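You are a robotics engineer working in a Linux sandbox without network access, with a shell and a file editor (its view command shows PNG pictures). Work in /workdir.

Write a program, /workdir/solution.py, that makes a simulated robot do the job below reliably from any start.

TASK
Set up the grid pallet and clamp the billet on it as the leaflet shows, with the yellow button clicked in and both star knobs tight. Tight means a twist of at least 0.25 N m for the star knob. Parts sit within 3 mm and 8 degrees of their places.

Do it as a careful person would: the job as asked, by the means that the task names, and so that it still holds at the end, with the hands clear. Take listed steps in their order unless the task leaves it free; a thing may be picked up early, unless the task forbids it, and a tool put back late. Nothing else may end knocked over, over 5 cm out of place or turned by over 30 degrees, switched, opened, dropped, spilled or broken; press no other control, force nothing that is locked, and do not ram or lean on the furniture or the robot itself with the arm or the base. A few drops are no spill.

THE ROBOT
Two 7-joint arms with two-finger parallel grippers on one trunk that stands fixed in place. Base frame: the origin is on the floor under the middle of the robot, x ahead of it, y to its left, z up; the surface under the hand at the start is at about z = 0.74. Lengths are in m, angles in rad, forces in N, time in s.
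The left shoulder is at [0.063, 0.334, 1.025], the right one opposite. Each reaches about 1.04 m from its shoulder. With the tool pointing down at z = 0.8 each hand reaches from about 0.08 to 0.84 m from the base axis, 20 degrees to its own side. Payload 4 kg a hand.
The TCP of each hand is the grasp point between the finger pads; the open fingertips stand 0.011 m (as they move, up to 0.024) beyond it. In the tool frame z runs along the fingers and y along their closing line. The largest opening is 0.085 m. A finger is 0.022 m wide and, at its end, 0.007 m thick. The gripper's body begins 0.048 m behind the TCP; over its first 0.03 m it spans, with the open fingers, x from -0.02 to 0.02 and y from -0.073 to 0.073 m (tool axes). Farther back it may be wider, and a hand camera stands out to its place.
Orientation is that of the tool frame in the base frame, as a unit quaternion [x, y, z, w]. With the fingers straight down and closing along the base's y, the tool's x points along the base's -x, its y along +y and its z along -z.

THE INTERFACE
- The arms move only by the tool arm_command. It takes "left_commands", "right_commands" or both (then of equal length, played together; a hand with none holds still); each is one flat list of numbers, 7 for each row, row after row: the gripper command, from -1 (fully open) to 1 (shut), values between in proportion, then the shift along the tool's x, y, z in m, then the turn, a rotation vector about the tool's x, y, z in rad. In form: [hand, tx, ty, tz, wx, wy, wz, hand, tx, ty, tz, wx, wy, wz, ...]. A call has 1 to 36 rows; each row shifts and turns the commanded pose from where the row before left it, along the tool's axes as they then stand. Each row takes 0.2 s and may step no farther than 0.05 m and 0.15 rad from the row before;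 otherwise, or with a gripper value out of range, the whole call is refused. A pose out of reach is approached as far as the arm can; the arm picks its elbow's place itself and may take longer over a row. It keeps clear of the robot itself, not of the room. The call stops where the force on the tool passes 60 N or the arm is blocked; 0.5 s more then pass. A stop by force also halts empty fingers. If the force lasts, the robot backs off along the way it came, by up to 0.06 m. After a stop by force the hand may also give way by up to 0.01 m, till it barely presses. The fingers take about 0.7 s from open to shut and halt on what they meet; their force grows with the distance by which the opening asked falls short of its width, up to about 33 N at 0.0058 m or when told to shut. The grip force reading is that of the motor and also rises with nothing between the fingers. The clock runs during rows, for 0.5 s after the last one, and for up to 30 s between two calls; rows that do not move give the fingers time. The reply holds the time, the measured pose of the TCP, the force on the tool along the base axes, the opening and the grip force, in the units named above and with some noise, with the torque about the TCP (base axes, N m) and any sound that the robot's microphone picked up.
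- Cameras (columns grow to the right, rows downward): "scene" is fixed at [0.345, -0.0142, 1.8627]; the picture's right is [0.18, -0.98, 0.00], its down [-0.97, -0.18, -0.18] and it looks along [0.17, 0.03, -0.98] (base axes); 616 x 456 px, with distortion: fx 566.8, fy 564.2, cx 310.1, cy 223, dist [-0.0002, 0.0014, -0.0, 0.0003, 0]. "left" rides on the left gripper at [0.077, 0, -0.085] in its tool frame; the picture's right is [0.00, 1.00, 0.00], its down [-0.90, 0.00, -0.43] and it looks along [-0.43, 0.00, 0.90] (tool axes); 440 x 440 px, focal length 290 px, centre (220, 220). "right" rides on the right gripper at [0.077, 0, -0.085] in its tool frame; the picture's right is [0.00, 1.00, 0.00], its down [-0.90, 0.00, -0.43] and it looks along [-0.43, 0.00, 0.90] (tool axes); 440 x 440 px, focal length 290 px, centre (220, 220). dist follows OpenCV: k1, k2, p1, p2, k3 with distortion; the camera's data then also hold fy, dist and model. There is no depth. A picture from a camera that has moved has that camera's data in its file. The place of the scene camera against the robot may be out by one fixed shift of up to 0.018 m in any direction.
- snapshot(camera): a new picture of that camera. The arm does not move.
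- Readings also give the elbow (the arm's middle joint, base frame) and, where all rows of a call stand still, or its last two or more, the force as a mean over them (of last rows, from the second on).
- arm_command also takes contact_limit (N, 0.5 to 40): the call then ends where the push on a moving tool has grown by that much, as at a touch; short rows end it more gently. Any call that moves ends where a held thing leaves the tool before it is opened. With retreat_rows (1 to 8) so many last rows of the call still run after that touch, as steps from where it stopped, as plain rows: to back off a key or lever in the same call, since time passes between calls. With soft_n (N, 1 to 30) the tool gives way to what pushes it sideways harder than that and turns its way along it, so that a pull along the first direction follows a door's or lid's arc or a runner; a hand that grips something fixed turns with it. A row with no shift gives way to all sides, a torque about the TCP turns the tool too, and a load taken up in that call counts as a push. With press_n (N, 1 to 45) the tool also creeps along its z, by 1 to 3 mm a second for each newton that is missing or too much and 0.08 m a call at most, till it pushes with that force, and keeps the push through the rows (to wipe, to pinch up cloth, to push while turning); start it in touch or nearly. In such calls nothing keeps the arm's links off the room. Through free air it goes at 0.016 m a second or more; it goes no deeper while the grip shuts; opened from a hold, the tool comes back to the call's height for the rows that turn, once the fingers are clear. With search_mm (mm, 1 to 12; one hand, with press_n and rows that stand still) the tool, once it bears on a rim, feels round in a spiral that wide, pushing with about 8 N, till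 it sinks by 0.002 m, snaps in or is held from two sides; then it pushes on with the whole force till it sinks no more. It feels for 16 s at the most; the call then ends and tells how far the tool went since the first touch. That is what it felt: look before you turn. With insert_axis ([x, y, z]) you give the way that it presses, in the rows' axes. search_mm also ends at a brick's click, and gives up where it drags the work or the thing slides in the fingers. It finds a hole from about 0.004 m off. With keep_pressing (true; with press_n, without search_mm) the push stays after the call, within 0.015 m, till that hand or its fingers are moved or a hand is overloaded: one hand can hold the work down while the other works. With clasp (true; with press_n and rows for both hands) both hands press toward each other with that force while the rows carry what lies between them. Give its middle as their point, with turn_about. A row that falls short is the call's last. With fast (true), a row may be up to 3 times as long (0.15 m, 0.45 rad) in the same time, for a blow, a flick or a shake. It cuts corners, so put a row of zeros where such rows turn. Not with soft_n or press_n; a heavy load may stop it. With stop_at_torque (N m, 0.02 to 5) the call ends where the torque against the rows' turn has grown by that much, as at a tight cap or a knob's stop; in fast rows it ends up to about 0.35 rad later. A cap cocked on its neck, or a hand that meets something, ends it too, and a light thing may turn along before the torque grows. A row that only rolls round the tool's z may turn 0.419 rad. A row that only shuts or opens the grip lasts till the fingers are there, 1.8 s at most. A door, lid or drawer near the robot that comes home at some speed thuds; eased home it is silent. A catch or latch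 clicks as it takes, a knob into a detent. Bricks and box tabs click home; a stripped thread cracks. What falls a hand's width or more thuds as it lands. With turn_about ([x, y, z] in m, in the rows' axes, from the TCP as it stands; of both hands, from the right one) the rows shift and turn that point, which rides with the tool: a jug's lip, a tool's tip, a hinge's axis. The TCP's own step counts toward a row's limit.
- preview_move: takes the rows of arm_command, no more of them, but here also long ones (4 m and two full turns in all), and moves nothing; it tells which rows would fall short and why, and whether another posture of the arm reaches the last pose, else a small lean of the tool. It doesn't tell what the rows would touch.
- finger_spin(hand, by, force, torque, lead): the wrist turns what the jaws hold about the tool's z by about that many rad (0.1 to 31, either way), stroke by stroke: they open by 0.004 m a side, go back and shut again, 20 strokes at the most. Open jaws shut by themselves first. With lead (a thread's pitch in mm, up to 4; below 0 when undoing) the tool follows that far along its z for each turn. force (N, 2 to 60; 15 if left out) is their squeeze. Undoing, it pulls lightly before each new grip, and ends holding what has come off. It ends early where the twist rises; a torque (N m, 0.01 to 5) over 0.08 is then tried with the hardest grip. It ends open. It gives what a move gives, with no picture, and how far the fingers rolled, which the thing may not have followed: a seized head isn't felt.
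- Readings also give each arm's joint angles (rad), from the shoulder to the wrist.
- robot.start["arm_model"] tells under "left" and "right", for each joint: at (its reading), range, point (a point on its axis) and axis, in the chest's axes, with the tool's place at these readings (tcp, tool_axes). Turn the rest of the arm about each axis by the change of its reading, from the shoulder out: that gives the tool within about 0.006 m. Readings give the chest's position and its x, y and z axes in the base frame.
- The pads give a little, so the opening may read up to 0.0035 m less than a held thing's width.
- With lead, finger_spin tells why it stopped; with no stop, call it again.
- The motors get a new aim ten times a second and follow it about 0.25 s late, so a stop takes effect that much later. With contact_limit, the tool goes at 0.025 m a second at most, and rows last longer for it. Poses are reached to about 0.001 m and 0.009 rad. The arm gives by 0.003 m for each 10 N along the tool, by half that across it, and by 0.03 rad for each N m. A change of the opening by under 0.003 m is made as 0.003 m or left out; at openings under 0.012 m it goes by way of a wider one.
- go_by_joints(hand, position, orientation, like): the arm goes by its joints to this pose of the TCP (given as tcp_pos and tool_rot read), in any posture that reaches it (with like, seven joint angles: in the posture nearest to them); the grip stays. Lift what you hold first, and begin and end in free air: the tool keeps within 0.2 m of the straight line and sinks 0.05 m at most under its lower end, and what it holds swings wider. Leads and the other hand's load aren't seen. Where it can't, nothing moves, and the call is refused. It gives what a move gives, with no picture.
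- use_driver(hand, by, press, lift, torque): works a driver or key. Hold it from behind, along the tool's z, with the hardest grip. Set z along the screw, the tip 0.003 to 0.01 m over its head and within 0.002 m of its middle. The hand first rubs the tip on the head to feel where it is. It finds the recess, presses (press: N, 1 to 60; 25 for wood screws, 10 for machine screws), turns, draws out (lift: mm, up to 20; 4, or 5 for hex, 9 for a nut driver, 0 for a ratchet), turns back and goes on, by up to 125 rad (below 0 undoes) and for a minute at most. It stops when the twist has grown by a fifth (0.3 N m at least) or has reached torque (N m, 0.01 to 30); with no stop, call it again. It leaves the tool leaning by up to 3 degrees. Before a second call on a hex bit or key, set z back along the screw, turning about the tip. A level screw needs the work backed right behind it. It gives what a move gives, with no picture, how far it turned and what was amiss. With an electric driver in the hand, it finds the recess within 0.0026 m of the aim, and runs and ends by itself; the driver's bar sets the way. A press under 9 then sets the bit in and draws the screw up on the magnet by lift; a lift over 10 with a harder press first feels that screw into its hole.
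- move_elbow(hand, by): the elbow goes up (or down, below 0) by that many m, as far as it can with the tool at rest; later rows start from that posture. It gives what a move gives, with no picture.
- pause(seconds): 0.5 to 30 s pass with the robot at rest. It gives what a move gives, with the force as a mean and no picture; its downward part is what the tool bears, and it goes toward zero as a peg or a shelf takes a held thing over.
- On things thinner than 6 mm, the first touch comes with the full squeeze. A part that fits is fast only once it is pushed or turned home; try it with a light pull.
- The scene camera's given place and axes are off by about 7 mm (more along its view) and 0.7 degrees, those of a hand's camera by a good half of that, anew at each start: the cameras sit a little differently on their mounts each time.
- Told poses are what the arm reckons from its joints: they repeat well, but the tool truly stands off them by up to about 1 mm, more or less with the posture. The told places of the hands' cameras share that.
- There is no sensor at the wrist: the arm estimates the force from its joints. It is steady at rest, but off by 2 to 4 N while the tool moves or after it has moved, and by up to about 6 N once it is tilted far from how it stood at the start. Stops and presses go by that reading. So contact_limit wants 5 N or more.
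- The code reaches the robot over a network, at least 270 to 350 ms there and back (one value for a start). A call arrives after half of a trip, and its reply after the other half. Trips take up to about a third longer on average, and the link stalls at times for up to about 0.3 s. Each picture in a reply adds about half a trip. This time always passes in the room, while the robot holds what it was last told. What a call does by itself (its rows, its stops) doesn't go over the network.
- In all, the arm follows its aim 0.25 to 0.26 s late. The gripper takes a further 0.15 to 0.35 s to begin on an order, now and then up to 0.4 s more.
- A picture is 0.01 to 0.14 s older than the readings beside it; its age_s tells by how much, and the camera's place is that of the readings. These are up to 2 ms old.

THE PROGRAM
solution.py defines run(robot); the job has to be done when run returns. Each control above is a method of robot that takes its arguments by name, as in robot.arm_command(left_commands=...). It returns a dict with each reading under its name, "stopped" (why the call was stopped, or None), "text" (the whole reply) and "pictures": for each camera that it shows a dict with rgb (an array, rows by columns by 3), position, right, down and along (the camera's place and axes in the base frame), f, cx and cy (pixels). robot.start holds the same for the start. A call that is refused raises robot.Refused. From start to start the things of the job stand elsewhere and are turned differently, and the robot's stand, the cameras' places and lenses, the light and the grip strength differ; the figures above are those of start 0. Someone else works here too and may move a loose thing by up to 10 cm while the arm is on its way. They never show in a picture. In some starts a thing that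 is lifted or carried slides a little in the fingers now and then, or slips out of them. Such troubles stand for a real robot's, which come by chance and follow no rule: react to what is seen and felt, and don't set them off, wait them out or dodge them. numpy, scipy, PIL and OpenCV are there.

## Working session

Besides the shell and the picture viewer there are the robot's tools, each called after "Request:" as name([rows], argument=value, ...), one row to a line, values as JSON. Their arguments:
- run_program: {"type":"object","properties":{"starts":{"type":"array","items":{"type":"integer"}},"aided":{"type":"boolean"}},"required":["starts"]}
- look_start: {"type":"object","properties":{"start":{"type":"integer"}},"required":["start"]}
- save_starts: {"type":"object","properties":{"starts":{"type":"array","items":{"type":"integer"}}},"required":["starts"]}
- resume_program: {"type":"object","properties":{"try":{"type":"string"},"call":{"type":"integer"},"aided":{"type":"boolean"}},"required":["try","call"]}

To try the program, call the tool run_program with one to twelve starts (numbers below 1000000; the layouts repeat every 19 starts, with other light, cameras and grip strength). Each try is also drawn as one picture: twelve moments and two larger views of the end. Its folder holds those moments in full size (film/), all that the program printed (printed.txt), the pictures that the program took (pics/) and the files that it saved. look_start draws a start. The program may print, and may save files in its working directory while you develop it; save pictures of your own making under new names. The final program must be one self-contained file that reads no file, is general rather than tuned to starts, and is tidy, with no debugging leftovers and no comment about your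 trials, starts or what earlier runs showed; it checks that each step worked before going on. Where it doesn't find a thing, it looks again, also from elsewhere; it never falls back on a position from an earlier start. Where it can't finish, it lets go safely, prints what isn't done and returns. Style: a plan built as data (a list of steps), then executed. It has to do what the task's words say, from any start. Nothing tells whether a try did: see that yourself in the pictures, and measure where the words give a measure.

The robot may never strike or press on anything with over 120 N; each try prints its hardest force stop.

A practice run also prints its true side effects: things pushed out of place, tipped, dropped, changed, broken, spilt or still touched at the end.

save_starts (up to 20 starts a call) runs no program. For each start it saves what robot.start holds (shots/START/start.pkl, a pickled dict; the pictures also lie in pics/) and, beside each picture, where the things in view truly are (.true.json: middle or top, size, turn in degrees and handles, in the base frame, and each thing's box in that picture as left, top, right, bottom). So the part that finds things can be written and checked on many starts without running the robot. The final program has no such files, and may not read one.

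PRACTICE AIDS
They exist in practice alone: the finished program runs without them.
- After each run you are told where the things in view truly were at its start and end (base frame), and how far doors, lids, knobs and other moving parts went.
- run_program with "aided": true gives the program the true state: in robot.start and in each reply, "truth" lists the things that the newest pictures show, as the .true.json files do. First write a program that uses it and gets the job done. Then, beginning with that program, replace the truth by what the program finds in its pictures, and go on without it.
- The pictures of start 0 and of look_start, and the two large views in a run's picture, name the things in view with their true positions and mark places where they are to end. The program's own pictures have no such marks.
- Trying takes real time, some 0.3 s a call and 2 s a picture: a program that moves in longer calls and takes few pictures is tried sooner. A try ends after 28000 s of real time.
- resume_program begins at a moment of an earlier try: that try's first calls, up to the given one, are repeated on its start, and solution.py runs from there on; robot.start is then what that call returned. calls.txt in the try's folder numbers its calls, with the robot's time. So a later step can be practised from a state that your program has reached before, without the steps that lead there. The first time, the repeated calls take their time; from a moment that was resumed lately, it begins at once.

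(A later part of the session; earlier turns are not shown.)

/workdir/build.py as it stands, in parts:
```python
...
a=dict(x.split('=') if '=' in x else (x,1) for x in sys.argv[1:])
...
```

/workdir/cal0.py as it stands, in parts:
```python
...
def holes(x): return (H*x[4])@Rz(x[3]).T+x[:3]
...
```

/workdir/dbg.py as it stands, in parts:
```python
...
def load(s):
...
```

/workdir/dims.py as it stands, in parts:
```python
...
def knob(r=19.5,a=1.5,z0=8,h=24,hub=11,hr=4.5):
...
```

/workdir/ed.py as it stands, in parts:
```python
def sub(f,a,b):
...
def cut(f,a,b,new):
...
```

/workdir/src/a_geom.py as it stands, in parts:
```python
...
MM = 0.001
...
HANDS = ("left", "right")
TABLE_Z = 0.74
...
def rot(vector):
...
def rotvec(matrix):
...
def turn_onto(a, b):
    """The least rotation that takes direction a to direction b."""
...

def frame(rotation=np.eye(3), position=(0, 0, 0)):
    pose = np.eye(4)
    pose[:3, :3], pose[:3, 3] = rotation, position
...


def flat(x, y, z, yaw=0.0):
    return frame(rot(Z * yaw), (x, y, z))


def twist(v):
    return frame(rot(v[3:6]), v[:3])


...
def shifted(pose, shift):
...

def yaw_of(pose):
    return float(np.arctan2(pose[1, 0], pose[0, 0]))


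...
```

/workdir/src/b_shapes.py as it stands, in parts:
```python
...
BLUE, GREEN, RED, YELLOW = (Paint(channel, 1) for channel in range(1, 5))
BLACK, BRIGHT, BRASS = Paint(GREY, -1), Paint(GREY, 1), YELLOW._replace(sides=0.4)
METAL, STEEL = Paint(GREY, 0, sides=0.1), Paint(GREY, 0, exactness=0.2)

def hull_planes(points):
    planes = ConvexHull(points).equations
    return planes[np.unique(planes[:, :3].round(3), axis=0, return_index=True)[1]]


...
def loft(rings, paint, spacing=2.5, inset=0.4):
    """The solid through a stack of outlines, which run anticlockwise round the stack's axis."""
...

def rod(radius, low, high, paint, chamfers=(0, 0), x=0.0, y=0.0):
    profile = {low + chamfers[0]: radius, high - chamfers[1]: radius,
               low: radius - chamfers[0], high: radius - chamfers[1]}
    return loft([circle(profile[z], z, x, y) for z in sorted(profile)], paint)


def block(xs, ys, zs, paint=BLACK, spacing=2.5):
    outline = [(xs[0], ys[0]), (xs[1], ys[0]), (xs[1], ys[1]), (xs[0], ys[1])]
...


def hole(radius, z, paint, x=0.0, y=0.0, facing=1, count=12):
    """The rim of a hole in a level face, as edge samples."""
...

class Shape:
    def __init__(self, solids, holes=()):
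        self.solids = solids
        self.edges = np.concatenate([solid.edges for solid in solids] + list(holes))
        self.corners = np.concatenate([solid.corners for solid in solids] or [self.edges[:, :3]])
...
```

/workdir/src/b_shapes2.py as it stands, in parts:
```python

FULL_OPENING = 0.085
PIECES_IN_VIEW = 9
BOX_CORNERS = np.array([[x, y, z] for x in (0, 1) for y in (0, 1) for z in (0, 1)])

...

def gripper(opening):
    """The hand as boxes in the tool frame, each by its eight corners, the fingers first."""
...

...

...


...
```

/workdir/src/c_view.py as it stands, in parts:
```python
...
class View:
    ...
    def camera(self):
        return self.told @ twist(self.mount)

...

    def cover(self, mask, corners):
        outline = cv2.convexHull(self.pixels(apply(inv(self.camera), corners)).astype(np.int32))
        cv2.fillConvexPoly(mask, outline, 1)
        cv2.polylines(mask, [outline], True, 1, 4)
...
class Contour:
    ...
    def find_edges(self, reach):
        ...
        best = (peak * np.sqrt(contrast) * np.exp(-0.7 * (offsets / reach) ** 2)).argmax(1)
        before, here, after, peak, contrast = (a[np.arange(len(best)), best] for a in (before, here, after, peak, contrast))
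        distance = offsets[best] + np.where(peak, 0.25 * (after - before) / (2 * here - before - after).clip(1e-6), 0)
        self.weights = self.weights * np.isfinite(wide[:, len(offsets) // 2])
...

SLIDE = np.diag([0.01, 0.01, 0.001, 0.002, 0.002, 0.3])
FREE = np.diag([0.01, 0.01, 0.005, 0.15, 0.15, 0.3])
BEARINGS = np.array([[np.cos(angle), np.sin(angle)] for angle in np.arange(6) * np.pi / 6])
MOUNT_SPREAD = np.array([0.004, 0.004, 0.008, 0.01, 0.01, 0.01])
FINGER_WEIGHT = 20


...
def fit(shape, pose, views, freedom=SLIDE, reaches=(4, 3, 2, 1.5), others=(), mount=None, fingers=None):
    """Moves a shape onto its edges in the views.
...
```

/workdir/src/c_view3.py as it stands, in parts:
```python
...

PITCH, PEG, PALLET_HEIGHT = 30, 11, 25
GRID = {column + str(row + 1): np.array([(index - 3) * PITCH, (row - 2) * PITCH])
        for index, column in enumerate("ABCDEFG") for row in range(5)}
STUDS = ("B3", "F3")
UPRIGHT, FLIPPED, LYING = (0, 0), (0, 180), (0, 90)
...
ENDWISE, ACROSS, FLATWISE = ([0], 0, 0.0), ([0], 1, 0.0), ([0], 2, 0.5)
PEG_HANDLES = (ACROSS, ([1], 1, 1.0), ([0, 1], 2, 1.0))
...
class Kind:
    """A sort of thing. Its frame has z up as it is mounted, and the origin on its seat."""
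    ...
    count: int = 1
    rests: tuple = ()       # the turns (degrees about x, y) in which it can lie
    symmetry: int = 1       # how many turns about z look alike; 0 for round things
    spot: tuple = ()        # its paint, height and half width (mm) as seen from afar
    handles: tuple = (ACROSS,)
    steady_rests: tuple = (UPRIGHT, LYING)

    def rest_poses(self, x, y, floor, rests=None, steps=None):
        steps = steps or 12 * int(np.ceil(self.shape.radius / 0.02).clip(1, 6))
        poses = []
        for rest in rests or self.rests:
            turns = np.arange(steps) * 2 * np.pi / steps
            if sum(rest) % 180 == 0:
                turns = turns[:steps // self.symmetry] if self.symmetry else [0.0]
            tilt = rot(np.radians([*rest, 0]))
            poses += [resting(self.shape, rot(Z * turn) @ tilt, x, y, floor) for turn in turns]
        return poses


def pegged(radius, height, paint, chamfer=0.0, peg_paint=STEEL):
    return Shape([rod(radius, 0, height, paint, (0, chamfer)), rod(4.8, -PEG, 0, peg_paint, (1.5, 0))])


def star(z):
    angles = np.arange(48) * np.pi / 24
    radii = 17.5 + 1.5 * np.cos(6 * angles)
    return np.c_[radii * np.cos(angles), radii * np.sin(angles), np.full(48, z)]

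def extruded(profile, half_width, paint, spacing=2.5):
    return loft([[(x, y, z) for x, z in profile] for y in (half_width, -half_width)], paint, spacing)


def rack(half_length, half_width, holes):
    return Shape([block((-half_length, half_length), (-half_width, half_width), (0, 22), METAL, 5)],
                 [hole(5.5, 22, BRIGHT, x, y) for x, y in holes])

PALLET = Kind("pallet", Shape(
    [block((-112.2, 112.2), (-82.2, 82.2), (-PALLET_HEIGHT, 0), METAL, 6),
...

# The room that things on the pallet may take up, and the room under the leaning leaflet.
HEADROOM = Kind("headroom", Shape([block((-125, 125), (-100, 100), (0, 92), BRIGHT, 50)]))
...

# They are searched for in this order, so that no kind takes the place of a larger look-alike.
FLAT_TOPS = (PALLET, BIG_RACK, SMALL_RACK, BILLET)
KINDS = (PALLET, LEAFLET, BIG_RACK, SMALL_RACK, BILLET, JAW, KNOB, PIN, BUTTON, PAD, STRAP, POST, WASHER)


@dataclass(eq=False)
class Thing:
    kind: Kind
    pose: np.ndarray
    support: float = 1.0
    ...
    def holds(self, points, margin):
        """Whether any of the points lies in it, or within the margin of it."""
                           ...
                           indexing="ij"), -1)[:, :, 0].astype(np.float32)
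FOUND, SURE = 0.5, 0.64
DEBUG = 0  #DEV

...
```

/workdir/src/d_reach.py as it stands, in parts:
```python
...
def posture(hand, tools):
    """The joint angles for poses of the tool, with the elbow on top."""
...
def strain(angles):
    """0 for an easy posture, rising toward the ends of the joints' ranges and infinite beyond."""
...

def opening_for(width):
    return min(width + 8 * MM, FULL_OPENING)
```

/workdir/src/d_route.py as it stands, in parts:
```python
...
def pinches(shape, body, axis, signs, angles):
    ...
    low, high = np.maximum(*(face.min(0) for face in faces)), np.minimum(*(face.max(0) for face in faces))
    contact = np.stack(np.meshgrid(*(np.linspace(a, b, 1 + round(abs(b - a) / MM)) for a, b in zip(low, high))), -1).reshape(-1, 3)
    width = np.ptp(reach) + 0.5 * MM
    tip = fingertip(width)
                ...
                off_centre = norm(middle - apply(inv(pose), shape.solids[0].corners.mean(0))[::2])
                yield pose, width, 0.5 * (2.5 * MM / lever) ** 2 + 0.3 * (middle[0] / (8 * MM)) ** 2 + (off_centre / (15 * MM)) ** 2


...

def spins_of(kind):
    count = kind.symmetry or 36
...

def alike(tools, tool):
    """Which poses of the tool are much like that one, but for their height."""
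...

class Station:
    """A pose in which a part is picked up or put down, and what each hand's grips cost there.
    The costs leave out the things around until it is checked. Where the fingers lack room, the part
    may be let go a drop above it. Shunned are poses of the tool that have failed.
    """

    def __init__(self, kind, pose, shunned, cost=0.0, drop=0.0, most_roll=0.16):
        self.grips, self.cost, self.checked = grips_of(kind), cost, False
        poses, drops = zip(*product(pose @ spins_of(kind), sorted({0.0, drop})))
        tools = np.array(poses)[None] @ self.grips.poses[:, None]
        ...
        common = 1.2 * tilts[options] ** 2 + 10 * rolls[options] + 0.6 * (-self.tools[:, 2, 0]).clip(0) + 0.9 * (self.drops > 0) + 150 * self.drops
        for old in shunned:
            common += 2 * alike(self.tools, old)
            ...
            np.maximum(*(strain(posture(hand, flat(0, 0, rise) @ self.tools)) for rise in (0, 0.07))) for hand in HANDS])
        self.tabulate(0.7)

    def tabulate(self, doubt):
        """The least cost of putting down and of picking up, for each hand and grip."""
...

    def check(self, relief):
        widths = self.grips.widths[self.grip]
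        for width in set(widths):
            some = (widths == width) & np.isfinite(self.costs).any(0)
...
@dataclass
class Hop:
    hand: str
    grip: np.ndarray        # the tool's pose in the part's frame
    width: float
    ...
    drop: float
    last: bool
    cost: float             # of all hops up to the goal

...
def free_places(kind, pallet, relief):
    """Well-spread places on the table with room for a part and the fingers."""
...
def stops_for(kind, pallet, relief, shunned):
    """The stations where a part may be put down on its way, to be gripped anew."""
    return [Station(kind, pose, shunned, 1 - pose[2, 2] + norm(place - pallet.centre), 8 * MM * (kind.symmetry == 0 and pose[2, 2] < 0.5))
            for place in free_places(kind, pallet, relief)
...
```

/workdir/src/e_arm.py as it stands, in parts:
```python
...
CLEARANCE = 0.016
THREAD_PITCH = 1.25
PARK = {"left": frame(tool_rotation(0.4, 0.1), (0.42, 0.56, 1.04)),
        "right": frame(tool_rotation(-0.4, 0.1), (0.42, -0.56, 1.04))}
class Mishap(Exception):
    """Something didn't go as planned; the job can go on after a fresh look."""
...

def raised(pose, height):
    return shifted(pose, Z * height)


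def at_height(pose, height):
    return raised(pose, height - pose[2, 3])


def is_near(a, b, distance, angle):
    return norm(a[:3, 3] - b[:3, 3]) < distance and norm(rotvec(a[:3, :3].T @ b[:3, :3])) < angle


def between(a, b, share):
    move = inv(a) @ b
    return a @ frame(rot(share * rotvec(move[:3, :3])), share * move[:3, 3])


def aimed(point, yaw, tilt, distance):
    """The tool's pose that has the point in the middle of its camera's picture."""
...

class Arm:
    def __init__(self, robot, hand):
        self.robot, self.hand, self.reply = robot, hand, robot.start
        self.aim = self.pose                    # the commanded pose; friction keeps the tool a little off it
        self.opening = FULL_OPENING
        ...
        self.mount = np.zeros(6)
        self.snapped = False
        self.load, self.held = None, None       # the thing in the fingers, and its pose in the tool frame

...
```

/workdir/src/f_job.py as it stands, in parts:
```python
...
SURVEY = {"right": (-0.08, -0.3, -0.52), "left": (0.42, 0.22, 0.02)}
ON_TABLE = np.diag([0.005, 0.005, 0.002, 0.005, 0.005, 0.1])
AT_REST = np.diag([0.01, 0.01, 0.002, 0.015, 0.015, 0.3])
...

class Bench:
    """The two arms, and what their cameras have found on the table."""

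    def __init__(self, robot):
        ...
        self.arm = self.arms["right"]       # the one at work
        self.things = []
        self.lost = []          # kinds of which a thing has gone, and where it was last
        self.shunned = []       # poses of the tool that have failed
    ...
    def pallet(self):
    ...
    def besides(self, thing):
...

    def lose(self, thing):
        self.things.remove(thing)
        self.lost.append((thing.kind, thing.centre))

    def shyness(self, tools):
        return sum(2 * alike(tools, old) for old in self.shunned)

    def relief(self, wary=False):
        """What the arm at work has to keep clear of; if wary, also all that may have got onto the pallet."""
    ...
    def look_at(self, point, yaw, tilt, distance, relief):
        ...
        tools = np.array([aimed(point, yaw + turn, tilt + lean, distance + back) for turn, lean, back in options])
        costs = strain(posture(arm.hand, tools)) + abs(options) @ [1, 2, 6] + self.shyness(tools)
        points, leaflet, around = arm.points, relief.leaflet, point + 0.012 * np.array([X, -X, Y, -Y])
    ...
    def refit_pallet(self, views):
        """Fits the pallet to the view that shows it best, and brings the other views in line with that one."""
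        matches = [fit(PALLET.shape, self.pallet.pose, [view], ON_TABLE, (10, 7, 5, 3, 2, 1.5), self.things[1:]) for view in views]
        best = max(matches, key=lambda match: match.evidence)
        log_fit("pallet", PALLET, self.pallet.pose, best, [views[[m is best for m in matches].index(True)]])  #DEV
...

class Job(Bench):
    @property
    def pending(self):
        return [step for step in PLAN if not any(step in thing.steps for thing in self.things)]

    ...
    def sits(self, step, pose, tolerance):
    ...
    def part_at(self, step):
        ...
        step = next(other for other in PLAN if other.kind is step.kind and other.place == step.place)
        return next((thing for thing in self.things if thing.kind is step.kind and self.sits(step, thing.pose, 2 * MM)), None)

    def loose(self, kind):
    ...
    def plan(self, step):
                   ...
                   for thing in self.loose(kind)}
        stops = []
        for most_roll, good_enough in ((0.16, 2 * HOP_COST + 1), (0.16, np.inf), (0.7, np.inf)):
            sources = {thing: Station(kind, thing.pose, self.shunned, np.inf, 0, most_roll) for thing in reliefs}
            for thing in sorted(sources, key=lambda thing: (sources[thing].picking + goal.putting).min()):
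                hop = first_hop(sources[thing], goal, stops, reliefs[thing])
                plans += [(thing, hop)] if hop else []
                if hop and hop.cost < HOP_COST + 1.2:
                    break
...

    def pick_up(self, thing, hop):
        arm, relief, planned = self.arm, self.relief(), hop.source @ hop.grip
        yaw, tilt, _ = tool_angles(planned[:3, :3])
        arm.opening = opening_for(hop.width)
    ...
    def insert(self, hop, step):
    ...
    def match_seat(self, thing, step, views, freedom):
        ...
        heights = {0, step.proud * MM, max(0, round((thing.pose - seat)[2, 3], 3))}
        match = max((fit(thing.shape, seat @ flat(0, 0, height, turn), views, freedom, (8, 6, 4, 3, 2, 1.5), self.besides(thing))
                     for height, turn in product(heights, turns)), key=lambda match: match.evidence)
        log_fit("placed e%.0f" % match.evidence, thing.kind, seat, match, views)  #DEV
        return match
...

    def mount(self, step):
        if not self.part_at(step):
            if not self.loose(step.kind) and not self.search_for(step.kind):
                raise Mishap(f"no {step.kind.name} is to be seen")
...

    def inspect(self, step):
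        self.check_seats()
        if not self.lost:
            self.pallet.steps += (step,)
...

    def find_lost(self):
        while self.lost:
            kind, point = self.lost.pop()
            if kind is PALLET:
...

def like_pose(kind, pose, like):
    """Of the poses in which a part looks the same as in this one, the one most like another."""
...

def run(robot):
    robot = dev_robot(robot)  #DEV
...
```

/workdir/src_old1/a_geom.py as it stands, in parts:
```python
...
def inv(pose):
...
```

```bash
cd /workdir; for s in 17 13; do echo "== $s"; sed -n '/STEP 13 /,/STEP 14/p' runs/023_start$s/log.txt | grep -vE "travel" | cut -c1-190 | head -34; done
```

```text
== 17
STEP 13 mount the side jaw on C1 and E1 call 317 real 1012
HOP c317 side jaw C1 and E1 right stop cost 9.7 from [ 0.478 -0.343  0.755] [39. -2.  0.] to [ 0.479 -0.055  0.751] [120. -46.   0.] w84
   c elbow [ 0.576  0.963 -0.33   0.782  0.072  1.393  1.405]
   c319 t700 r n19  err [-0.1  0.3  0.2] [ 2  1 -3] F [-2.  0.  0.] w85.1 q [-1.   0.5  0.8  2.2  0.1  0.3 -1. ] 
   c elbow [-0.756  0.428  0.461  2.229  0.621  0.353 -1.607]
   c322 t705 r n6  err [ 0.4 -0.1 -0. ] [0 0 4] F [-2. -1.  1.] w85.1 q [ 0.1  0.6 -0.2  1.9  0.1  0.6 -0.8] 
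 fit#101 sight side jaw s0.75 d [-0.2 -1.5 -1.3] r [-0.1 -0.2 -0.1]
   c324 t708 r n4 {'contact_limit': 7} err [-1.  -0.5  0.4] [ 0  2 -2] F [-0.  1. -0.] w85.1 q [ 0.1  0.6 -0.2  1.9  0.1  0.6 -0.8] 
   c325 t709 r n1  err [ 0.4  0.2 -0.4] [ 0  2 -2] F [-0.  1. -1.] w85.1 q [ 0.1  0.6 -0.2  1.9  0.1  0.6 -0.8] 
   c326 t710 r n1  err [ 0.4  0.1 -0.2] [ 0  2 -2] F [-0.  1. -1.] w85.1 q [ 0.1  0.6 -0.2  1.9  0.1  0.6 -0.8] 
   c327 t711 r n1  err [ 0.4  0.1 -0.3] [ 0  2 -2] F [-0.  1. -1.] w85.1 q [ 0.1  0.6 -0.2  1.9  0.1  0.6 -0.8] 
   c328 t712 r n1  err [0.  0.2 0. ] [ 0  2 -2] F [-1.  0. -1.] w85.1 q [ 0.1  0.6 -0.2  1.9  0.1  0.6 -0.8] 
   c329 t714 r n3 {'contact_limit': 7} err [-0.3 -0.   0.5] [ 0  2 -2] F [-2.  1.  1.] w85.1 q [ 0.1  0.7 -0.2  1.9  0.1  0.6 -0.8] 
   c330 t716 r n1  err [-0.3  0.1  0.2] [ 0  2 -2] F [-1.  1.  1.] w84.0 q [ 0.1  0.7 -0.2  1.9  0.1  0.6 -0.8] 
   c331 t719 r n10 {'contact_limit': 12} err [-0.6  0.1 -0.2] [ 0  2 -2] F [-2. -0. -2.] w84.0 q [ 0.1  0.6 -0.2  1.9  0.1  0.7 -0.8] 
   c332 t723 r n14  err [-0.1  0.1 -0.2] [-2 -5 -2] F [-0.  2. -3.] w84.0 q [ 1.1  1.  -0.2  1.4 -0.6  1.2 -0.8] 
 fit#102 held side jaw s0.75 d [-1.6 -0.1 -0.1] r [ 0.1  0.6 -0. ]
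   c334 t727 r n11 {'contact_limit': 6} err [ 0.1 -0.3  2.9] [-1  1 -3] F [-2.  3. -0.] w84.0 q [ 1.1  1.1 -0.2  1.4 -0.6  1.2 -0.7] row 11 (right hand): touch
   c335 t729 r n1  err [ 0.1 -0.3  0.1] [-1  1 -3] F [-2.  3. -0.] w85.1 q [ 1.1  1.1 -0.2  1.4 -0.6  1.2 -0.7] 
   c336 t730 r n3  err [-0.4 -0.4  0.2] [ 0  3 -3] F [-3.  2. -2.] w85.1 q [ 1.1  1.  -0.2  1.4 -0.6  1.2 -0.8] 
HOP c336 side jaw C1 and E1 right last cost 4.2 from [ 0.484 -0.064  0.754] [120.  34.   0.] to [ 0.728 -0.106  0.766] [-16.  -0.   0.] w84
   c337 t734 r n9  err [-0.2  0.1  0.2] [-1 -1  4] F [-2.  1.  1.] w85.1 q [ 0.4  0.7  0.3  1.6 -0.1  0.9 -1.4] 
   c339 t737 r n6  err [-0.3  0.1 -0. ] [-2  0  3] F [-3. -0.  1.] w85.1 q [-0.1  0.9  0.6  1.6  0.2  0.9 -1.9] 
 fit#103 sight side jaw s0.84 d [ 0.9  1.4 -0.7] r [ 1.3  0.5 -0.2]
   c341 t740 r n4 {'contact_limit': 7} err [-0.  -0.3 -0.4] [-2  5  0] F [-2. -1.  1.] w85.1 q [-0.1  1.   0.6  1.6  0.2  0.9 -2. ] 
   c342 t741 r n7 {'contact_limit': 7} err [ 0.7 -0.9 27.4] [-2  3 -3] F [-1. -1. -1.] w85.1 q [-0.1  1.   0.6  1.6  0.2  0.9 -2. ] row 4 (right hand): touch
MISHAP the fingers met something beside the side jaw
   c343 t745 r n11 {'contact_limit': 20} err [-0.5  0.3  1. ] [-2  3 -3] F [-2. -1. -0.] w85.1 q [-0.1  0.9  0.6  1.5  0.2  1.  -1.9] 
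HOP c343 side jaw C1 and E1 right last cost 5.0 from [ 0.485 -0.063  0.753] [-60. -35.   0.] to [ 0.728 -0.106  0.766] [164.   0.  -0.] w84
   c elbow [ 0.166  0.803  0.077  1.552  0.618  1.077 -2.243]
   c345 t754 r n29  err [ 0.6 -0.2 -0.2] [-4 -5  1] F [-0.  2. -1.] w85.1 q [ 1.5  1.1 -1.3  1.5  0.6  1.2  1.3] 
   c elbow [ 1.016  0.756 -0.23   1.482 -0.314  1.082  2.054]
   c348 t761 r n10  err [ 0.5  0.1 -0.2] [-5  3  3] F [-2.  1.  1.] w85.1 q [-0.   0.9  0.4  1.5  0.4  0.9  1.1] 
 fit#104 sight side jaw s0.87 d [-0.3  0.8  0.4] r [ 0.4  0.2 -0. ]
== 13
STEP 13 mount the side jaw on C1 and E1 call 397 real 1175
HOP c397 side jaw C1 and E1 right last cost 6.4 from [ 0.476 -0.438  0.754] [-22. -48.   0.] to [ 0.504 -0.046  0.764] [-5. 30.  0.] w84
   c398 t940 l n22  err [-0.6  0.3 -0.8] [-2  2  3] F [-0.  0. -1.] w67.6 q [-0.1  0.3  0.9  1.6 -0.3  1.2  0.4] 
   c399 t943 r n8  err [0.5 0.1 0.1] [-8  0  3] F [ 2.  2. -0.] w85.2 q [-0.1  0.4 -0.2  2.1  0.1  0.4  0.1] 
   c401 t946 r n10  err [ 0.4 -1.   0.5] [-5  4  3] F [1. 2. 2.] w85.2 q [-0.3  1.2 -0.1  0.9  0.1  1.9  0. ] 
 fit#111 sight side jaw s0.83 d [-0.6 -0.3  0.9] r [0.1 0.2 0.2]
   c403 t949 r n3 {'contact_limit': 7} err [-0.2  0.3 -0.2] [-6  2 -1] F [ 2.  1. -1.] w85.2 q [-0.3  1.2 -0.1  0.9  0.1  1.9  0. ] 
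   c404 t950 r n1  err [-0.   0.3  0.3] [-6  1 -1] F [ 2.  1. -1.] w85.2 q [-0.3  1.2 -0.1  0.9  0.1  1.9  0. ] 
   c405 t951 r n1  err [-0.   0.3  0.2] [-6  1 -1] F [ 2.  1. -1.] w85.2 q [-0.3  1.2 -0.1  0.9  0.1  1.9  0. ] 
   c406 t952 r n1  err [ 0.6 -0.7  0.4] [-6  1 -1] F [ 2.  2. -1.] w85.2 q [-0.3  1.2 -0.1  0.9  0.1  1.9  0. ] 
   c407 t954 r n1  err [-0.2  0.1  0.2] [-5  0  1] F [ 2.  2. -1.] w85.2 q [-0.3  1.2 -0.1  0.9  0.1  1.9  0. ] 
   c408 t956 r n7 {'contact_limit': 7} err [ 0.4  0.3 20.1] [-6  1 -1] F [1. 3. 1.] w85.2 q [-0.3  1.3 -0.1  0.9  0.1  1.9  0. ] row 5 (right hand): touch
MISHAP the fingers met something beside the side jaw
   c409 t959 r n9 {'contact_limit': 20} err [-0.5  0.1  1. ] [-7 -1 -1] F [ 4.  2. -1.] w85.2 q [-0.3  1.2 -0.1  0.9  0.1  1.9  0. ] 
HOP c409 side jaw C1 and E1 right last cost 8.4 from [ 0.475 -0.439  0.755] [-21. -48.  -0.] to [ 0.504 -0.046  0.764] [-5. 30.  0.] w84
   c410 t965 r n10  err [-0.1  0.1  0.1] [-8  5  5] F [0. 1. 0.] w85.2 q [-0.1  0.4 -0.2  2.1  0.   0.4  0.1] 
   c412 t968 r n10  err [ 0.3 -0.3 -0.5] [-1  1  6] F [ 2.  2. -1.] w85.2 q [-0.3  1.2 -0.1  0.9  0.1  1.9  0. ] 
 fit#112 sight side jaw s0.83 d [-0.6 -0.5 -0.1] r [ 0.   0.1 -0. ]
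   c414 t971 r n3 {'contact_limit': 7} err [ 0.1 -0.3 -0. ] [-2  0  6] F [ 2.  2. -0.] w85.2 q [-0.3  1.2 -0.1  0.9  0.1  1.9  0. ] 
   c415 t972 r n1  err [ 0.1 -0.3  0.1] [-2  0  6] F [ 2.  3. -0.] w85.2 q [-0.3  1.2 -0.1  0.9  0.1  1.9  0. ] 
   c416 t973 r n1  err [-0.4  0.2 -0. ] [-3 -1  9] F [ 2.  2. -0.] w85.2 q [-0.3  1.2 -0.1  0.9  0.1  1.9  0. ] 
   c417 t974 r n1  err [-0.7  0.2 -0. ] [-2  0  6] F [ 2.  2. -0.] w85.2 q [-0.3  1.2 -0.1  0.9  0.1  1.9  0. ] 
   c418 t975 r n1  err [ 0.1 -0.5  0.2] [-2  0  6] F [ 3.  2. -1.] w85.2 q [-0.3  1.2 -0.1  0.9  0.1  1.9  0. ] 
   c419 t976 r n1  err [ 0.2 -0.2  0.4] [-2  0  6] F [ 3.  2. -1.] w85.2 q [-0.3  1.2 -0.1  0.9  0.1  1.9  0. ] 
   c420 t979 r n8 {'contact_limit': 7} err [ 0.5 -0.2 -0.3] [-2  0  6] F [ 1.  1. -2.] w85.2 q [-0.3  1.3 -0.1  0.8  0.1  1.9  0. ] 
   c421 t981 r n1  err [ 0.  -0.3  0.4] [-2  0  6] F [ 1.  1. -1.] w84.0 q [-0.3  1.3 -0.1  0.8  0.1  1.9  0. ] 
   c422 t984 r n10 {'contact_limit': 12} err [-0.3 -0.1 -0.3] [-2  0  4] F [ 3.  1. -2.] w84.0 q [-0.3  1.2 -0.1  0.9  0.1  1.9  0. ] 
   c423 t988 r n13  err [-1.7  0.9 -2. ] [-4  5 -1] F [ 2.  2. -0.] w84.0 q [ 1.3  0.7 -0.7  2.  -0.   0.2  0.9] 
 fit#113 held side jaw s0.85 d [ 0.5 -0.1  1.2] r [ 0.  -2.8 -0.1]
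 fit#114 pallet pallet s0.88 d [-1.1 -2.   0.1] r [-0.  -0.2 -0. ]
   c425 t991 r n5 {'contact_limit': 7} err [-0.8 -0.3 -0.5] [-7  1  2] F [ 2.  1. -2.] w84.0 q [ 1.3  0.8 -0.7  2.  -0.   0.1  0.9] 
 fit#115 held side jaw s0.87 d [-0.2  0.1  1.1] r [-0.   0.6 -0. ]
 fit#116 pallet pallet s0.84 d [-0.6 -0.   0.1] r [ 0.  -0.1 -0. ]
   c427 t993 r n1 {'contact_limit': 8} err [ 0.7 -0.5 -0.1] [0 0 5] F [ 2.  0. -2.] w84.0 q [ 1.3  0.8 -0.7  2.  -0.   0.1  0.9] 
```

```bash
cd /workdir; cp -r src src_old4; awk 'length>120 && !/#DEV$/ {print FILENAME": "FNR": "length}' src/*.py; cat ed.py; cat off.py | head -40; head -30 ev.py; head -30 pl.py; python3 - <<'E'
import json,glob
zs=[]
for f in sorted(glob.glob('shots/*/pics/*scene*.true.json')):
    d=json.load(open(f))
    d=d if isinstance(d,list) else d.get('things',d)
    for t in d:
        if 'pallet' in str(t.get('name','')): zs.append((f.split('/')[1],t.get('middle') or t.get('top')))
print(zs[:40])
E
```

```text
src/c_view.py: 130: 124
src/c_view3.py: 80: 124
src/c_view3.py: 81: 136
src/c_view3.py: 84: 133
src/d_route.py: 20: 131
src/d_route.py: 38: 132
src/d_route.py: 77: 140
src/d_route.py: 78: 147
src/d_route.py: 82: 121
src/d_route.py: 161: 138
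src/f_job.py: 203: 131
src/f_job.py: 252: 126
src/f_job.py: 422: 129
def sub(f,a,b):
    f='/workdir/src/'+f if not f.startswith('/') else f
    s=open(f).read(); assert s.count(a)==1,(f,s.count(a),a); open(f,'w').write(s.replace(a,b))
def cut(f,a,b,new):
    f='/workdir/src/'+f if not f.startswith('/') else f
    s=open(f).read(); i=s.index(a); j=s.index(b,i+1) if b else len(s); open(f,'w').write(s[:i]+new+s[j:])
import sys,glob
for f in sorted(glob.glob('/workdir/src/*.py')): exec(compile(open(f).read(),f,'exec'))
DEV_RUN=False; LAST=99; ONLY=[]; FORCE=[]; RESUME=None
exec(open('/workdir/devhooks.py').read())
K={k.name:k for k in KINDS}
from fv import *
import collections
def compare(kind,shapes,runs,labels=('placed','sight','held')):
    res=collections.defaultdict(list)
    for r in runs:
        R=Run(r)
        for n,f in enumerate(R.F):
            lab=f['label'].split()[0]
            if f['kind']!=kind.name or lab not in labels or 'first' in f['label']: continue
            th=[Thing(K[t[0]],t[1]) for t in f['things']]
            c=apply(f['prior'],kind.shape.centre)
            me=min([t for t in th if t.kind is kind],key=lambda t:norm(t.centre-c))
            others=[t for t in th if t is not me]
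            vs=R.views(f); row=[]
            for sh in shapes:
                m=fit(sh,f['pose'],vs,SLIDE,others=others)
                row.append((m.support,*(1000*(m.pose-f['pose'])[:3,3])))
            if max(x[0] for x in row)>0.35: res[lab+str(min(len(vs),2))+('L' if abs(f['pose'][2,2])<.9 else '')].append(row)
        R.cache.clear()
    for k,v in sorted(res.items()):
        v=np.array(v); print(k,len(v),'| '.join('mean %.2f p10 %.2f min %.2f d %.2f dz %.2f '%(v[:,i,0].mean(),np.percentile(v[:,i,0],10),v[:,i,0].min(),norm(v[:,i,1:3],axis=1).mean(),v[:,i,3].mean()) for i in range(len(shapes))))
RUNS=[os.path.basename(d) for d in sorted(glob.glob('runs/02[01]_*'))]
if __name__=='__main__':
    compare(PAD,[PAD.shape,pegged(8.9,11.7,BRASS),pegged(9,12,YELLOW,1.0),pegged(8.9,11.7,BRASS._replace(sides=0.25))],RUNS)
from off import *
def sim(things,only=None,verb=False):
    job=Job.__new__(Job); job.things=things; job.shunned=[]; job.lost=[]
    out=[]
    for step in job.pending:
        if step.action!='mount': continue
        if only and step.kind not in only:
            t=[t for t in things if t.kind is step.kind and not t.steps]
            if t: t[0].pose=things[0].pose@step.seat; t[0].steps=(step,)
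            continue
        o=step.kind.name.split()[-1]+step.place[:2]+':'; T=time.time()
        for i in range(6):
            r=job.plan(step)
            if not r: o+='FAIL'; break
            thing,hop=r
            if verb: log_hop(step,thing,hop)
            if i==0: o+='%.0f'%hop.cost
            o+=hop.hand[0]+'%.0f/%.0f'%tuple(np.degrees(tool_angles((p@hop.grip)[:3,:3])[1]) for p in (hop.source,hop.target))
            o+='d' if hop.drop else ''
            thing.pose=hop.target
            if step.kind is JAW and not hop.last and hop.target[2,2]>.95:
                thing.pose=resting(JAW.shape,hop.target[:3,:3]@rot(X*np.radians(-34)),*thing.centre[:2],TABLE_Z)
            if hop.last: thing.steps=(step,); break
        if i or 'FAIL' in o or hop.cost>4.6 and step.kind is not WASHER: out.append(o+'(%.0fs)'%(time.time()-T))
        if 'FAIL' in o: break
    return out
if __name__=='__main__':
    for s in [a for a in sys.argv[1:] if a!='v']:
        print(s,*sim(unpack(pickle.load(open(s,'rb'))['things']),verb='v' in sys.argv))
[('0', None), ('1', None), ('10', None), ('11', None), ('12', None), ('13', None), ('14', None), ('15', None), ('16', None), ('17', None), ('18', None), ('19', None), ('2', None), ('22', None), ('3', None), ('4', None), ('5', None), ('6', None), ('7', None), ('8', None), ('9', None)]
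```

```bash
cd /workdir; grep -n "twist(" src/*.py *.py | grep -v "^solution" | head; cat > /tmp/tidy1.py <<'E'
import sys; sys.path.insert(0,'/workdir')
from ed import *
G='a_geom.py'
sub(G,'''def flat(x, y, z, yaw=0.0):
    return frame(rot(Z * yaw), (x, y, z))


def twist(v):
    return frame(rot(v[3:6]), v[:3])
''','''def flat(x, y, z, yaw=0.0):
    """A pose that is only turned about z."""
    return frame(rot(Z * yaw), (x, y, z))
''')
sub(G,'''def frame(rotation=np.eye(3), position=(0, 0, 0)):
''','''def frame(rotation, position):
    """A pose, as a 4 x 4 matrix."""
''')
sub(G,'''def yaw_of(pose):''','''def raised(pose, height):
    return shifted(pose, Z * height)


def at_height(pose, height):
    return raised(pose, height - pose[2, 3])


def is_near(a, b, distance, angle):
    return norm(a[:3, 3] - b[:3, 3]) < distance and norm(rotvec(a[:3, :3].T @ b[:3, :3])) < angle


def between(a, b, share):
    move = inv(a) @ b
    return a @ frame(rot(share * rotvec(move[:3, :3])), share * move[:3, 3])


def yaw_of(pose):''')
s=open('/workdir/src/'+G).read().rstrip('\n')+'\n'; open('/workdir/src/'+G,'w').write(s)
cut('e_arm.py','def raised(pose','def aimed(','')

B='b_shapes.py'
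sub(B,'''def hull_planes(points):
''','''def hull_planes(points):
    """The faces of the convex hull, each as its outward normal and its offset."""
''')
sub(B,'''def rod(radius, low, high, paint, chamfers=(0, 0), x=0.0, y=0.0):
''','''def rod(radius, low, high, paint, chamfers=(0, 0), x=0.0, y=0.0):
    """An upright cylinder."""
''')
sub(B,'''def block(xs, ys, zs, paint=BLACK, spacing=2.5):''','''def extruded(profile, half_width, paint, spacing=2.5):
    """A profile in x and z, drawn out along y."""
    return loft([[(x, y, z) for x, z in profile] for y in (half_width, -half_width)], paint, spacing)


def block(xs, ys, zs, paint, spacing=2.5):''')
sub(B,'''class Shape:
''','''class Shape:
    """Solids, and further edges on them such as the rims of holes."""

''')
sub('b_shapes2.py','''FULL_OPENING = 0.085
PIECES_IN_VIEW = 9
''','''# ---------------------------------------------------------------- the hand

FULL_OPENING = 0.085
PIECES_IN_VIEW = 9          # of the hand's boxes, those that its camera sees
''')
sub('b_shapes2.py','''def gripper(opening):''','''def opening_for(width):
    return min(width + 8 * MM, FULL_OPENING)


def gripper(opening):''')
cut('d_reach.py','\n\ndef opening_for(',None,'')

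V='c_view.py'
sub(V,'return self.told @ twist(self.mount)','return self.told @ frame(rot(self.mount[3:]), self.mount[:3])')
sub(V,'''    def cover(self, mask, corners):
''','''    def cover(self, mask, corners):
        """Marks what a convex body covers in the picture."""
''')
sub(V,'''        before, here, after, peak, contrast = (a[np.arange(len(best)), best] for a in (before, here, after, peak, contrast))
''','''        at_best = np.arange(len(best)), best
        before, here, after, peak, contrast = (values[at_best] for values in (before, here, after, peak, contrast))
''')
sub(V,'''SLIDE = np.diag([0.01, 0.01, 0.001, 0.002, 0.002, 0.3])
FREE = np.diag([0.01, 0.01, 0.005, 0.15, 0.15, 0.3])
''','''# ---------------------------------------------------------------- fitting shapes to pictures

# How far a thing is likely to be shifted and turned from where it is thought to be.
SLIDE = np.diag([0.01, 0.01, 0.001, 0.002, 0.002, 0.3])
FREE = np.diag([0.01, 0.01, 0.005, 0.15, 0.15, 0.3])
AT_REST = np.diag([0.01, 0.01, 0.002, 0.015, 0.015, 0.3])
ON_TABLE = np.diag([0.005, 0.005, 0.002, 0.005, 0.005, 0.1])
IN_HAND = np.diag([0.0012, 0.0008, 0.0008, 0.01, 0.04, 0.01])
''')
sub(V,'''FINGER_WEIGHT = 20
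''','''FINGER_WEIGHT = 20
''')
cut('f_job.py','ON_TABLE = np.diag','\n\nclass Bench','')

P='c_view3.py'
cut(P,'def extruded(','def rack(','')
sub(P,'''PITCH, PEG, PALLET_HEIGHT = 30, 11, 25
''','''PITCH, PEG, PALLET_HEIGHT = 30, 11, 25      # mm: between the pallet's holes, a peg's length
''')
sub(P,'''    handles: tuple = (ACROSS,)
    steady_rests: tuple = (UPRIGHT, LYING)

    def rest_poses(self, x, y, floor, rests=None, steps=None):
''','''    handles: tuple = (ACROSS,)
    steady_rests: tuple = (UPRIGHT, LYING)      # those in which it may be put down

    @property
    def spins(self):
        """The turns about z that leave it looking the same."""
        count = self.symmetry or 36
        return np.array([flat(0, 0, 0, 2 * np.pi * index / count) for index in range(count)])

    def like_pose(self, pose, like):
        """Of the poses in which it looks the same as in this one, the one most like another."""
        if self.symmetry == 0:
            return frame(turn_onto(like[:3, 2], pose[:3, 2]) @ like[:3, :3], pose[:3, 3])
        return max(pose @ self.spins, key=lambda other: np.sum(other[:3, :3] * like[:3, :3]))

    def rest_poses(self, x, y, floor, rests=None, steps=None):
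        """The ways in which it can lie at a place."""
''')
cut(P,'PALLET = Kind(','# The room that things','''JAW_RESTS = [(-78, 0), (-34, 0), (90, 0), (180, 0), UPRIGHT]

PALLET = Kind(
    "pallet",
    Shape([block((-112.2, 112.2), (-82.2, 82.2), (-PALLET_HEIGHT, 0), METAL, 6),
           block((-112, 112), (-85, -82.2), (-PALLET_HEIGHT, 0), RED, 6)]
          + [rod(4, 0, 70, STEEL, (0, 0), *GRID[name]) for name in STUDS],
          [hole(5.1, 0, BRIGHT, *GRID[name]) for name in GRID if name not in STUDS]),
    spot=(BRIGHT, 25, 90))
LEAFLET = Kind(
    "leaflet", Shape([extruded([(0, 4), (1, 4), (162, 283), (161, 283)], 210, STEEL, 8), rod(1, 0, 4, STEEL)]),
    spot=(BRIGHT, 100, 120))
BIG_RACK = Kind(
    "big rack", rack(70, 46, [(x, y) for x in (-48, 0, 48) for y in (-24, 24)]),
    count=2, symmetry=2, spot=(BRIGHT, 24, 45))
SMALL_RACK = Kind("small rack", rack(50, 30, [(-30, 6), (30, 6)]), spot=(BRIGHT, 24, 45))
BILLET = Kind(
    "billet", Shape([block((-51.4, 51.4), (-29, 29), (0, 23.5), METAL, 4)]),
    symmetry=2, spot=(BRIGHT, 24, 45), handles=(ACROSS, FLATWISE), rests=[UPRIGHT, (90, 0)], steady_rests=[UPRIGHT])
JAW = Kind(
    "side jaw",
    Shape([block((-41.7, 41.7), (-9.6, 19.6), (0.3, 27.7), GREEN), block((-40, 40), (19.6, 23), (14, 27), STEEL)]
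          + [rod(4.8, -PEG, 0.3, STEEL, (1.5, 0), x) for x in (-PITCH, PITCH)]),
    spot=(GREEN, 18, 30), handles=(ENDWISE, FLATWISE), rests=JAW_RESTS, steady_rests=JAW_RESTS)
KNOB = Kind(
    "star knob",
    Shape([loft([star(7), star(21.5)], RED, inset=1.5), rod(10, 0, 7, STEEL)], [hole(4.3, 21.5, BRIGHT)]),
    count=2, symmetry=6, spot=(RED, 18, 18), rests=[UPRIGHT, FLIPPED, LYING])
PIN = Kind(
    "stop pin", pegged(7.75, 30, BLUE, 0.8),
    count=3, symmetry=0, spot=(BLUE, 24, 10), handles=PEG_HANDLES, rests=[UPRIGHT, LYING, FLIPPED])
PAD = Kind(
    "rest pad", pegged(9.0, 12, BRASS, 1.0),
    count=4, symmetry=0, spot=(YELLOW, 15, 10), handles=PEG_HANDLES, rests=[UPRIGHT, LYING, (0, 68), FLIPPED])
BUTTON = Kind(
    "button", pegged(9.8, 14.8, YELLOW, 1.0, YELLOW),
    symmetry=0, spot=(YELLOW, 15, 10), handles=PEG_HANDLES, rests=[UPRIGHT, LYING, (0, 65), FLIPPED])
POST = Kind(
    "heel post", pegged(8.8, 36, BLACK, 0.8),
    count=2, symmetry=0, spot=(BLACK, 15, 16), handles=PEG_HANDLES, rests=[UPRIGHT, LYING, FLIPPED])
STRAP = Kind(
    "strap clamp",
    Shape([extruded([(-42, 0), (34, 0), (34, 6), (21.5, 13.5), (-42, 13.5)], 12, BLACK)],
          [hole(4.9, 13.5, BRIGHT), hole(4.9, 0, BRIGHT, facing=-1)]),
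    count=2, spot=(BLACK, 15, 16), handles=(ENDWISE, ACROSS, FLATWISE),
    rests=[UPRIGHT, FLIPPED, (90, 0), (-90, 0)], steady_rests=[UPRIGHT, (90, 0), (-90, 0)])
WASHER = Kind(
    "washer", Shape([rod(10.8, 0, 8.6, METAL)], [hole(4.7, 8.6, BRIGHT), hole(4.7, 0, BRIGHT, facing=-1)]),
    count=2, symmetry=0, spot=(BLACK, 8.6, 4), rests=[UPRIGHT, LYING])

''')
sub(P,'''    rests: tuple = ()       # the turns (degrees about x, y) in which it can lie
    symmetry: int = 1       # how many turns about z look alike; 0 for round things
    spot: tuple = ()        # its paint, height and half width (mm) as seen from afar
    handles: tuple = (ACROSS,)
    steady_rests: tuple = (UPRIGHT, LYING)      # those in which it may be put down
''','''    symmetry: int = 1                       # how many turns about z look alike; 0 for round things
    spot: tuple = ()                        # its paint, height and half width (mm) as seen from afar
    handles: tuple = (ACROSS,)
    rests: tuple = (UPRIGHT,)               # the turns (degrees about x, y) in which it can lie
    steady_rests: tuple = (UPRIGHT, LYING)  # those in which it may be put down
''')
sub(P,'''# They are searched for in this order, so that no kind takes the place of a larger look-alike.
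FLAT_TOPS = (PALLET, BIG_RACK, SMALL_RACK, BILLET)
''','''FLAT_TOPS = (PALLET, BIG_RACK, SMALL_RACK, BILLET)
# Things are searched for in this order, so that no kind takes the place of a larger look-alike.
''')
sub(P,'''class Thing:
''','''class Thing:
    """Something that has been found, and where it is thought to be."""
''')
sub(P,'''FOUND, SURE = 0.5, 0.64
''','''FOUND, SURE = 0.5, 0.64     # the support of a match that counts, and of one that ends a search
''')
sub(P,'''def pegged(radius, height, paint, chamfer=0.0, peg_paint=STEEL):
''','''def pegged(radius, height, paint, chamfer, peg_paint=STEEL):
    """A round head on a peg."""
''')
sub(P,'''def star(z):
''','''def star(z):
    """The outline of a star knob."""
''')

R='d_route.py'
cut(R,'def spins_of(','def alike(','')
sub(R,'''    contact = np.stack(np.meshgrid(*(np.linspace(a, b, 1 + round(abs(b - a) / MM)) for a, b in zip(low, high))), -1).reshape(-1, 3)
''','''    ticks = [np.linspace(a, b, 1 + round(abs(b - a) / MM)) for a, b in zip(low, high)]
    contact = np.stack(np.meshgrid(*ticks), -1).reshape(-1, 3)
''')
sub(R,'''                yield pose, width, 0.5 * (2.5 * MM / lever) ** 2 + 0.3 * (middle[0] / (8 * MM)) ** 2 + (off_centre / (15 * MM)) ** 2
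''','''                flaws = np.array([2.5 * MM / lever, middle[0] / (8 * MM), off_centre / (15 * MM)])
                yield pose, width, flaws ** 2 @ [0.5, 0.3, 1.0]
''')
cut(R,'        poses, drops = zip(*product(','        for old in shunned:','''        poses, drops = map(np.array, zip(*product(pose @ kind.spins, sorted({0.0, drop}))))
        tools = poses[None] @ self.grips.poses[:, None]
        tools[..., 2, 3] += drops
        tilts, rolls = np.arccos(-tools[..., 2, 2].clip(-1, 1)), abs(tools[..., 2, 1])
        usable = (tilts < 1.15) & (rolls < most_roll)
        self.grip, variant = np.nonzero(usable)
        self.tools, self.poses, self.drops = tools[usable], poses[variant], drops[variant]
        common = (1.2 * tilts[usable] ** 2 + 10 * rolls[usable] + 0.6 * (-self.tools[:, 2, 0]).clip(0)
                  + 0.9 * (self.drops > 0) + 150 * self.drops + shyness(self.tools, shunned))
''')
cut(R,'        for old in shunned:','        self.tabulate(0.7)','''        lifted = flat(0, 0, 0.07) @ self.tools
        self.costs = common + [np.maximum(strain(posture(hand, self.tools)), strain(posture(hand, lifted)))
                               for hand in HANDS]
''')
cut(R,'def alike(','class Station','''def shyness(tools, shunned):
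    """A cost for the poses of the tool that, but for their height, are much like ones that have failed."""
    apart = tools[:, None] - np.reshape(shunned, (-1, 4, 4))
    return 2 * ((norm(apart[..., :3, :3], axis=(2, 3)) < 0.6) & (norm(apart[..., :2, 3], axis=2) < 0.02)).sum(1)


''')
sub(R,'''    may be let go a drop above it. Shunned are poses of the tool that have failed.
''','''    may be let go a drop above it.
''')
sub(R,'''    def check(self, relief):
''','''    def check(self, relief):
        """Adds what the things around cost."""
''')
sub(R,'''class Hop:
''','''class Hop:
    """One move of a part, from picking it up to putting it down."""
''')
sub(R,'''    last: bool
''','''    last: bool              # whether the target is the goal
''')
cut(R,'    return [Station(kind, pose, shunned, 1 - pose',None,'''    stops = []
    for place in free_places(kind, pallet, relief):
        for pose in kind.rest_poses(*place[:2], TABLE_Z, kind.steady_rests, 12):
            drop = 8 * MM if kind.symmetry == 0 and pose[2, 2] < 0.5 else 0.0
            stops.append(Station(kind, pose, shunned, 1 - pose[2, 2] + norm(place - pallet.centre), drop))
    return stops
''')

J='f_job.py'
cut(J,'def like_pose(','def run(','')
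s=open('/workdir/src/'+J).read()
import re
s=re.sub(r'like_pose\((step|thing)\.kind, ',r'\1.kind.like_pose(',s)
s=s.replace('self.shyness(tools)','shyness(tools, self.shunned)')
open('/workdir/src/'+J,'w').write(s)
cut(J,'    def shyness(','    def relief(','')
sub(J,'''        matches = [fit(PALLET.shape, self.pallet.pose, [view], ON_TABLE, (10, 7, 5, 3, 2, 1.5), self.things[1:]) for view in views]
''','''        if not views:
            raise Mishap("the pallet can't be looked at")
        matches = [fit(PALLET.shape, self.pallet.pose, [view], ON_TABLE, (10, 7, 5, 3, 2, 1.5), self.things[1:])
                   for view in views]
''')
sub(J,'''        return next((thing for thing in self.things if thing.kind is step.kind and self.sits(step, thing.pose, 2 * MM)), None)
''','''        seated = (thing for thing in self.things if thing.kind is step.kind and self.sits(step, thing.pose, 2 * MM))
        return next(seated, None)
''')
sub(J,'''        match = max((fit(thing.shape, seat @ flat(0, 0, height, turn), views, freedom, (8, 6, 4, 3, 2, 1.5), self.besides(thing))
                     for height, turn in product(heights, turns)), key=lambda match: match.evidence)
''','''        poses = [seat @ flat(0, 0, height, turn) for height, turn in product(heights, turns)]
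        match = max((fit(thing.shape, pose, views, freedom, (8, 6, 4, 3, 2, 1.5), self.besides(thing))
                     for pose in poses), key=lambda match: match.evidence)
''')
sub(J,'''    def pick_up(self, thing, hop):
''','''    def pick_up(self, thing, hop):
        """Looks at a part from close by, grips it as the hop says, and lifts it clear."""
''')
sub(J,'''    def mount(self, step):
''','''    def mount(self, step):
        """Brings a part a hop nearer to the step's seat, and confirms it once it is there."""
''')
sub(J,'''    def inspect(self, step):
''','''    def inspect(self, step):
        """Makes sure that all is still in its seat before more parts cover it."""
''')
sub(J,'''    def find_lost(self):
''','''    def find_lost(self):
        """Looks for the things that have gone from where they were."""
''')
sub(J,'''class Job(Bench):
''','''class Job(Bench):
    """Works through the plan."""

''')
sub(J,'''    def lose(self, thing):
''','''    def lose(self, thing):
        """Forgets where a thing is, so that it gets looked for."""
''')
sub(J,'''        self.things = []
''','''        self.things = []        # the pallet comes first
''')
sub('e_arm.py','''class Arm:
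''','''class Arm:
    """One arm, with its camera and what it holds."""

''')
sub('e_arm.py','''        self.snapped = False
''','''        self.snapped = False                    # whether a snap was heard while it moved
''')
sub('e_arm.py','''THREAD_PITCH = 1.25
''','''THREAD_PITCH = 1.25         # mm
''')
E
python3 /tmp/tidy1.py && python3 build.py final && awk 'length>120 {print FILENAME": "FNR": "length}' solution.py; wc solution.py; grep -n "frame()" src/*.py; grep -nE "log|dev_|DEBUG|DEV" solution.py
```

```text
src/a_geom.py:67:def twist(v):
src/c_view.py:37:        return self.told @ twist(self.mount)
solution.py: 1697: 121
 1837 10674 88539 solution.py
681:            value = paint.sign * np.log(grey).clip(-0.8, 0 if see_through else 0.6)
```

```bash
cd /workdir; sed -n 1697p solution.py; cat > lint.py <<'E'
import ast,sys,re,builtins
src=open('/workdir/solution.py').read(); t=ast.parse(src)
loads={n.id for n in ast.walk(t) if isinstance(n,ast.Name) and isinstance(n.ctx,ast.Load)}
attrs={n.attr for n in ast.walk(t) if isinstance(n,ast.Attribute) and isinstance(n.ctx,ast.Load)}
top=set()
for n in t.body:
    if isinstance(n,(ast.FunctionDef,ast.ClassDef)): top.add(n.name)
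    elif isinstance(n,(ast.Import,ast.ImportFrom)): top|={a.asname or a.name for a in n.names}
    elif isinstance(n,ast.Assign): top|={m.id for x in n.targets for m in ast.walk(x) if isinstance(m,ast.Name)}
print('unused top',top-loads)
for c in t.body:
    if isinstance(c,ast.ClassDef):
        for f in c.body:
            nm=getattr(f,'name',None) or (f.target.id if isinstance(f,ast.AnnAssign) else None)
            if nm and nm not in attrs and not nm.startswith('__'): print('unused member',c.name,nm)
st={n.attr for n in ast.walk(t) if isinstance(n,ast.Attribute) and isinstance(n.ctx,ast.Store)}
print('stored only',st-attrs)
def funcs(n):
    for x in n.body:
        if isinstance(x,ast.FunctionDef): yield x
        elif isinstance(x,ast.ClassDef): yield from funcs(x)
for f in funcs(t):
    S={n.id for n in ast.walk(f) if isinstance(n,ast.Name) and isinstance(n.ctx,ast.Store)}|{n.arg for n in ast.walk(f) if isinstance(n,ast.arg)}|{n.name for n in ast.walk(f) if isinstance(n,(ast.FunctionDef,ast.ExceptHandler)) and n is not f and n.name}
    L={n.id for n in ast.walk(f) if isinstance(n,ast.Name) and isinstance(n.ctx,ast.Load)}
    if S-L-{'_','self'}: print(f.name,'unused',S-L-{'_','self'})
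    if L-S-top-set(dir(builtins)): print(f.name,'UNDEFINED',L-S-top-set(dir(builtins)))
    if S&top: print(f.name,'shadows',S&top)
E
python3 lint.py
```

```text
        costs += 3 * tools[:, 2, 0] + Relief(self.besides(thing)).crowding(tools, opening) + shyness(tools, self.shunned)
unused top {'run'}
unused member Paint sides
unused member Job click
unused member Job tighten
unused member Job inspect
stored only set()
```

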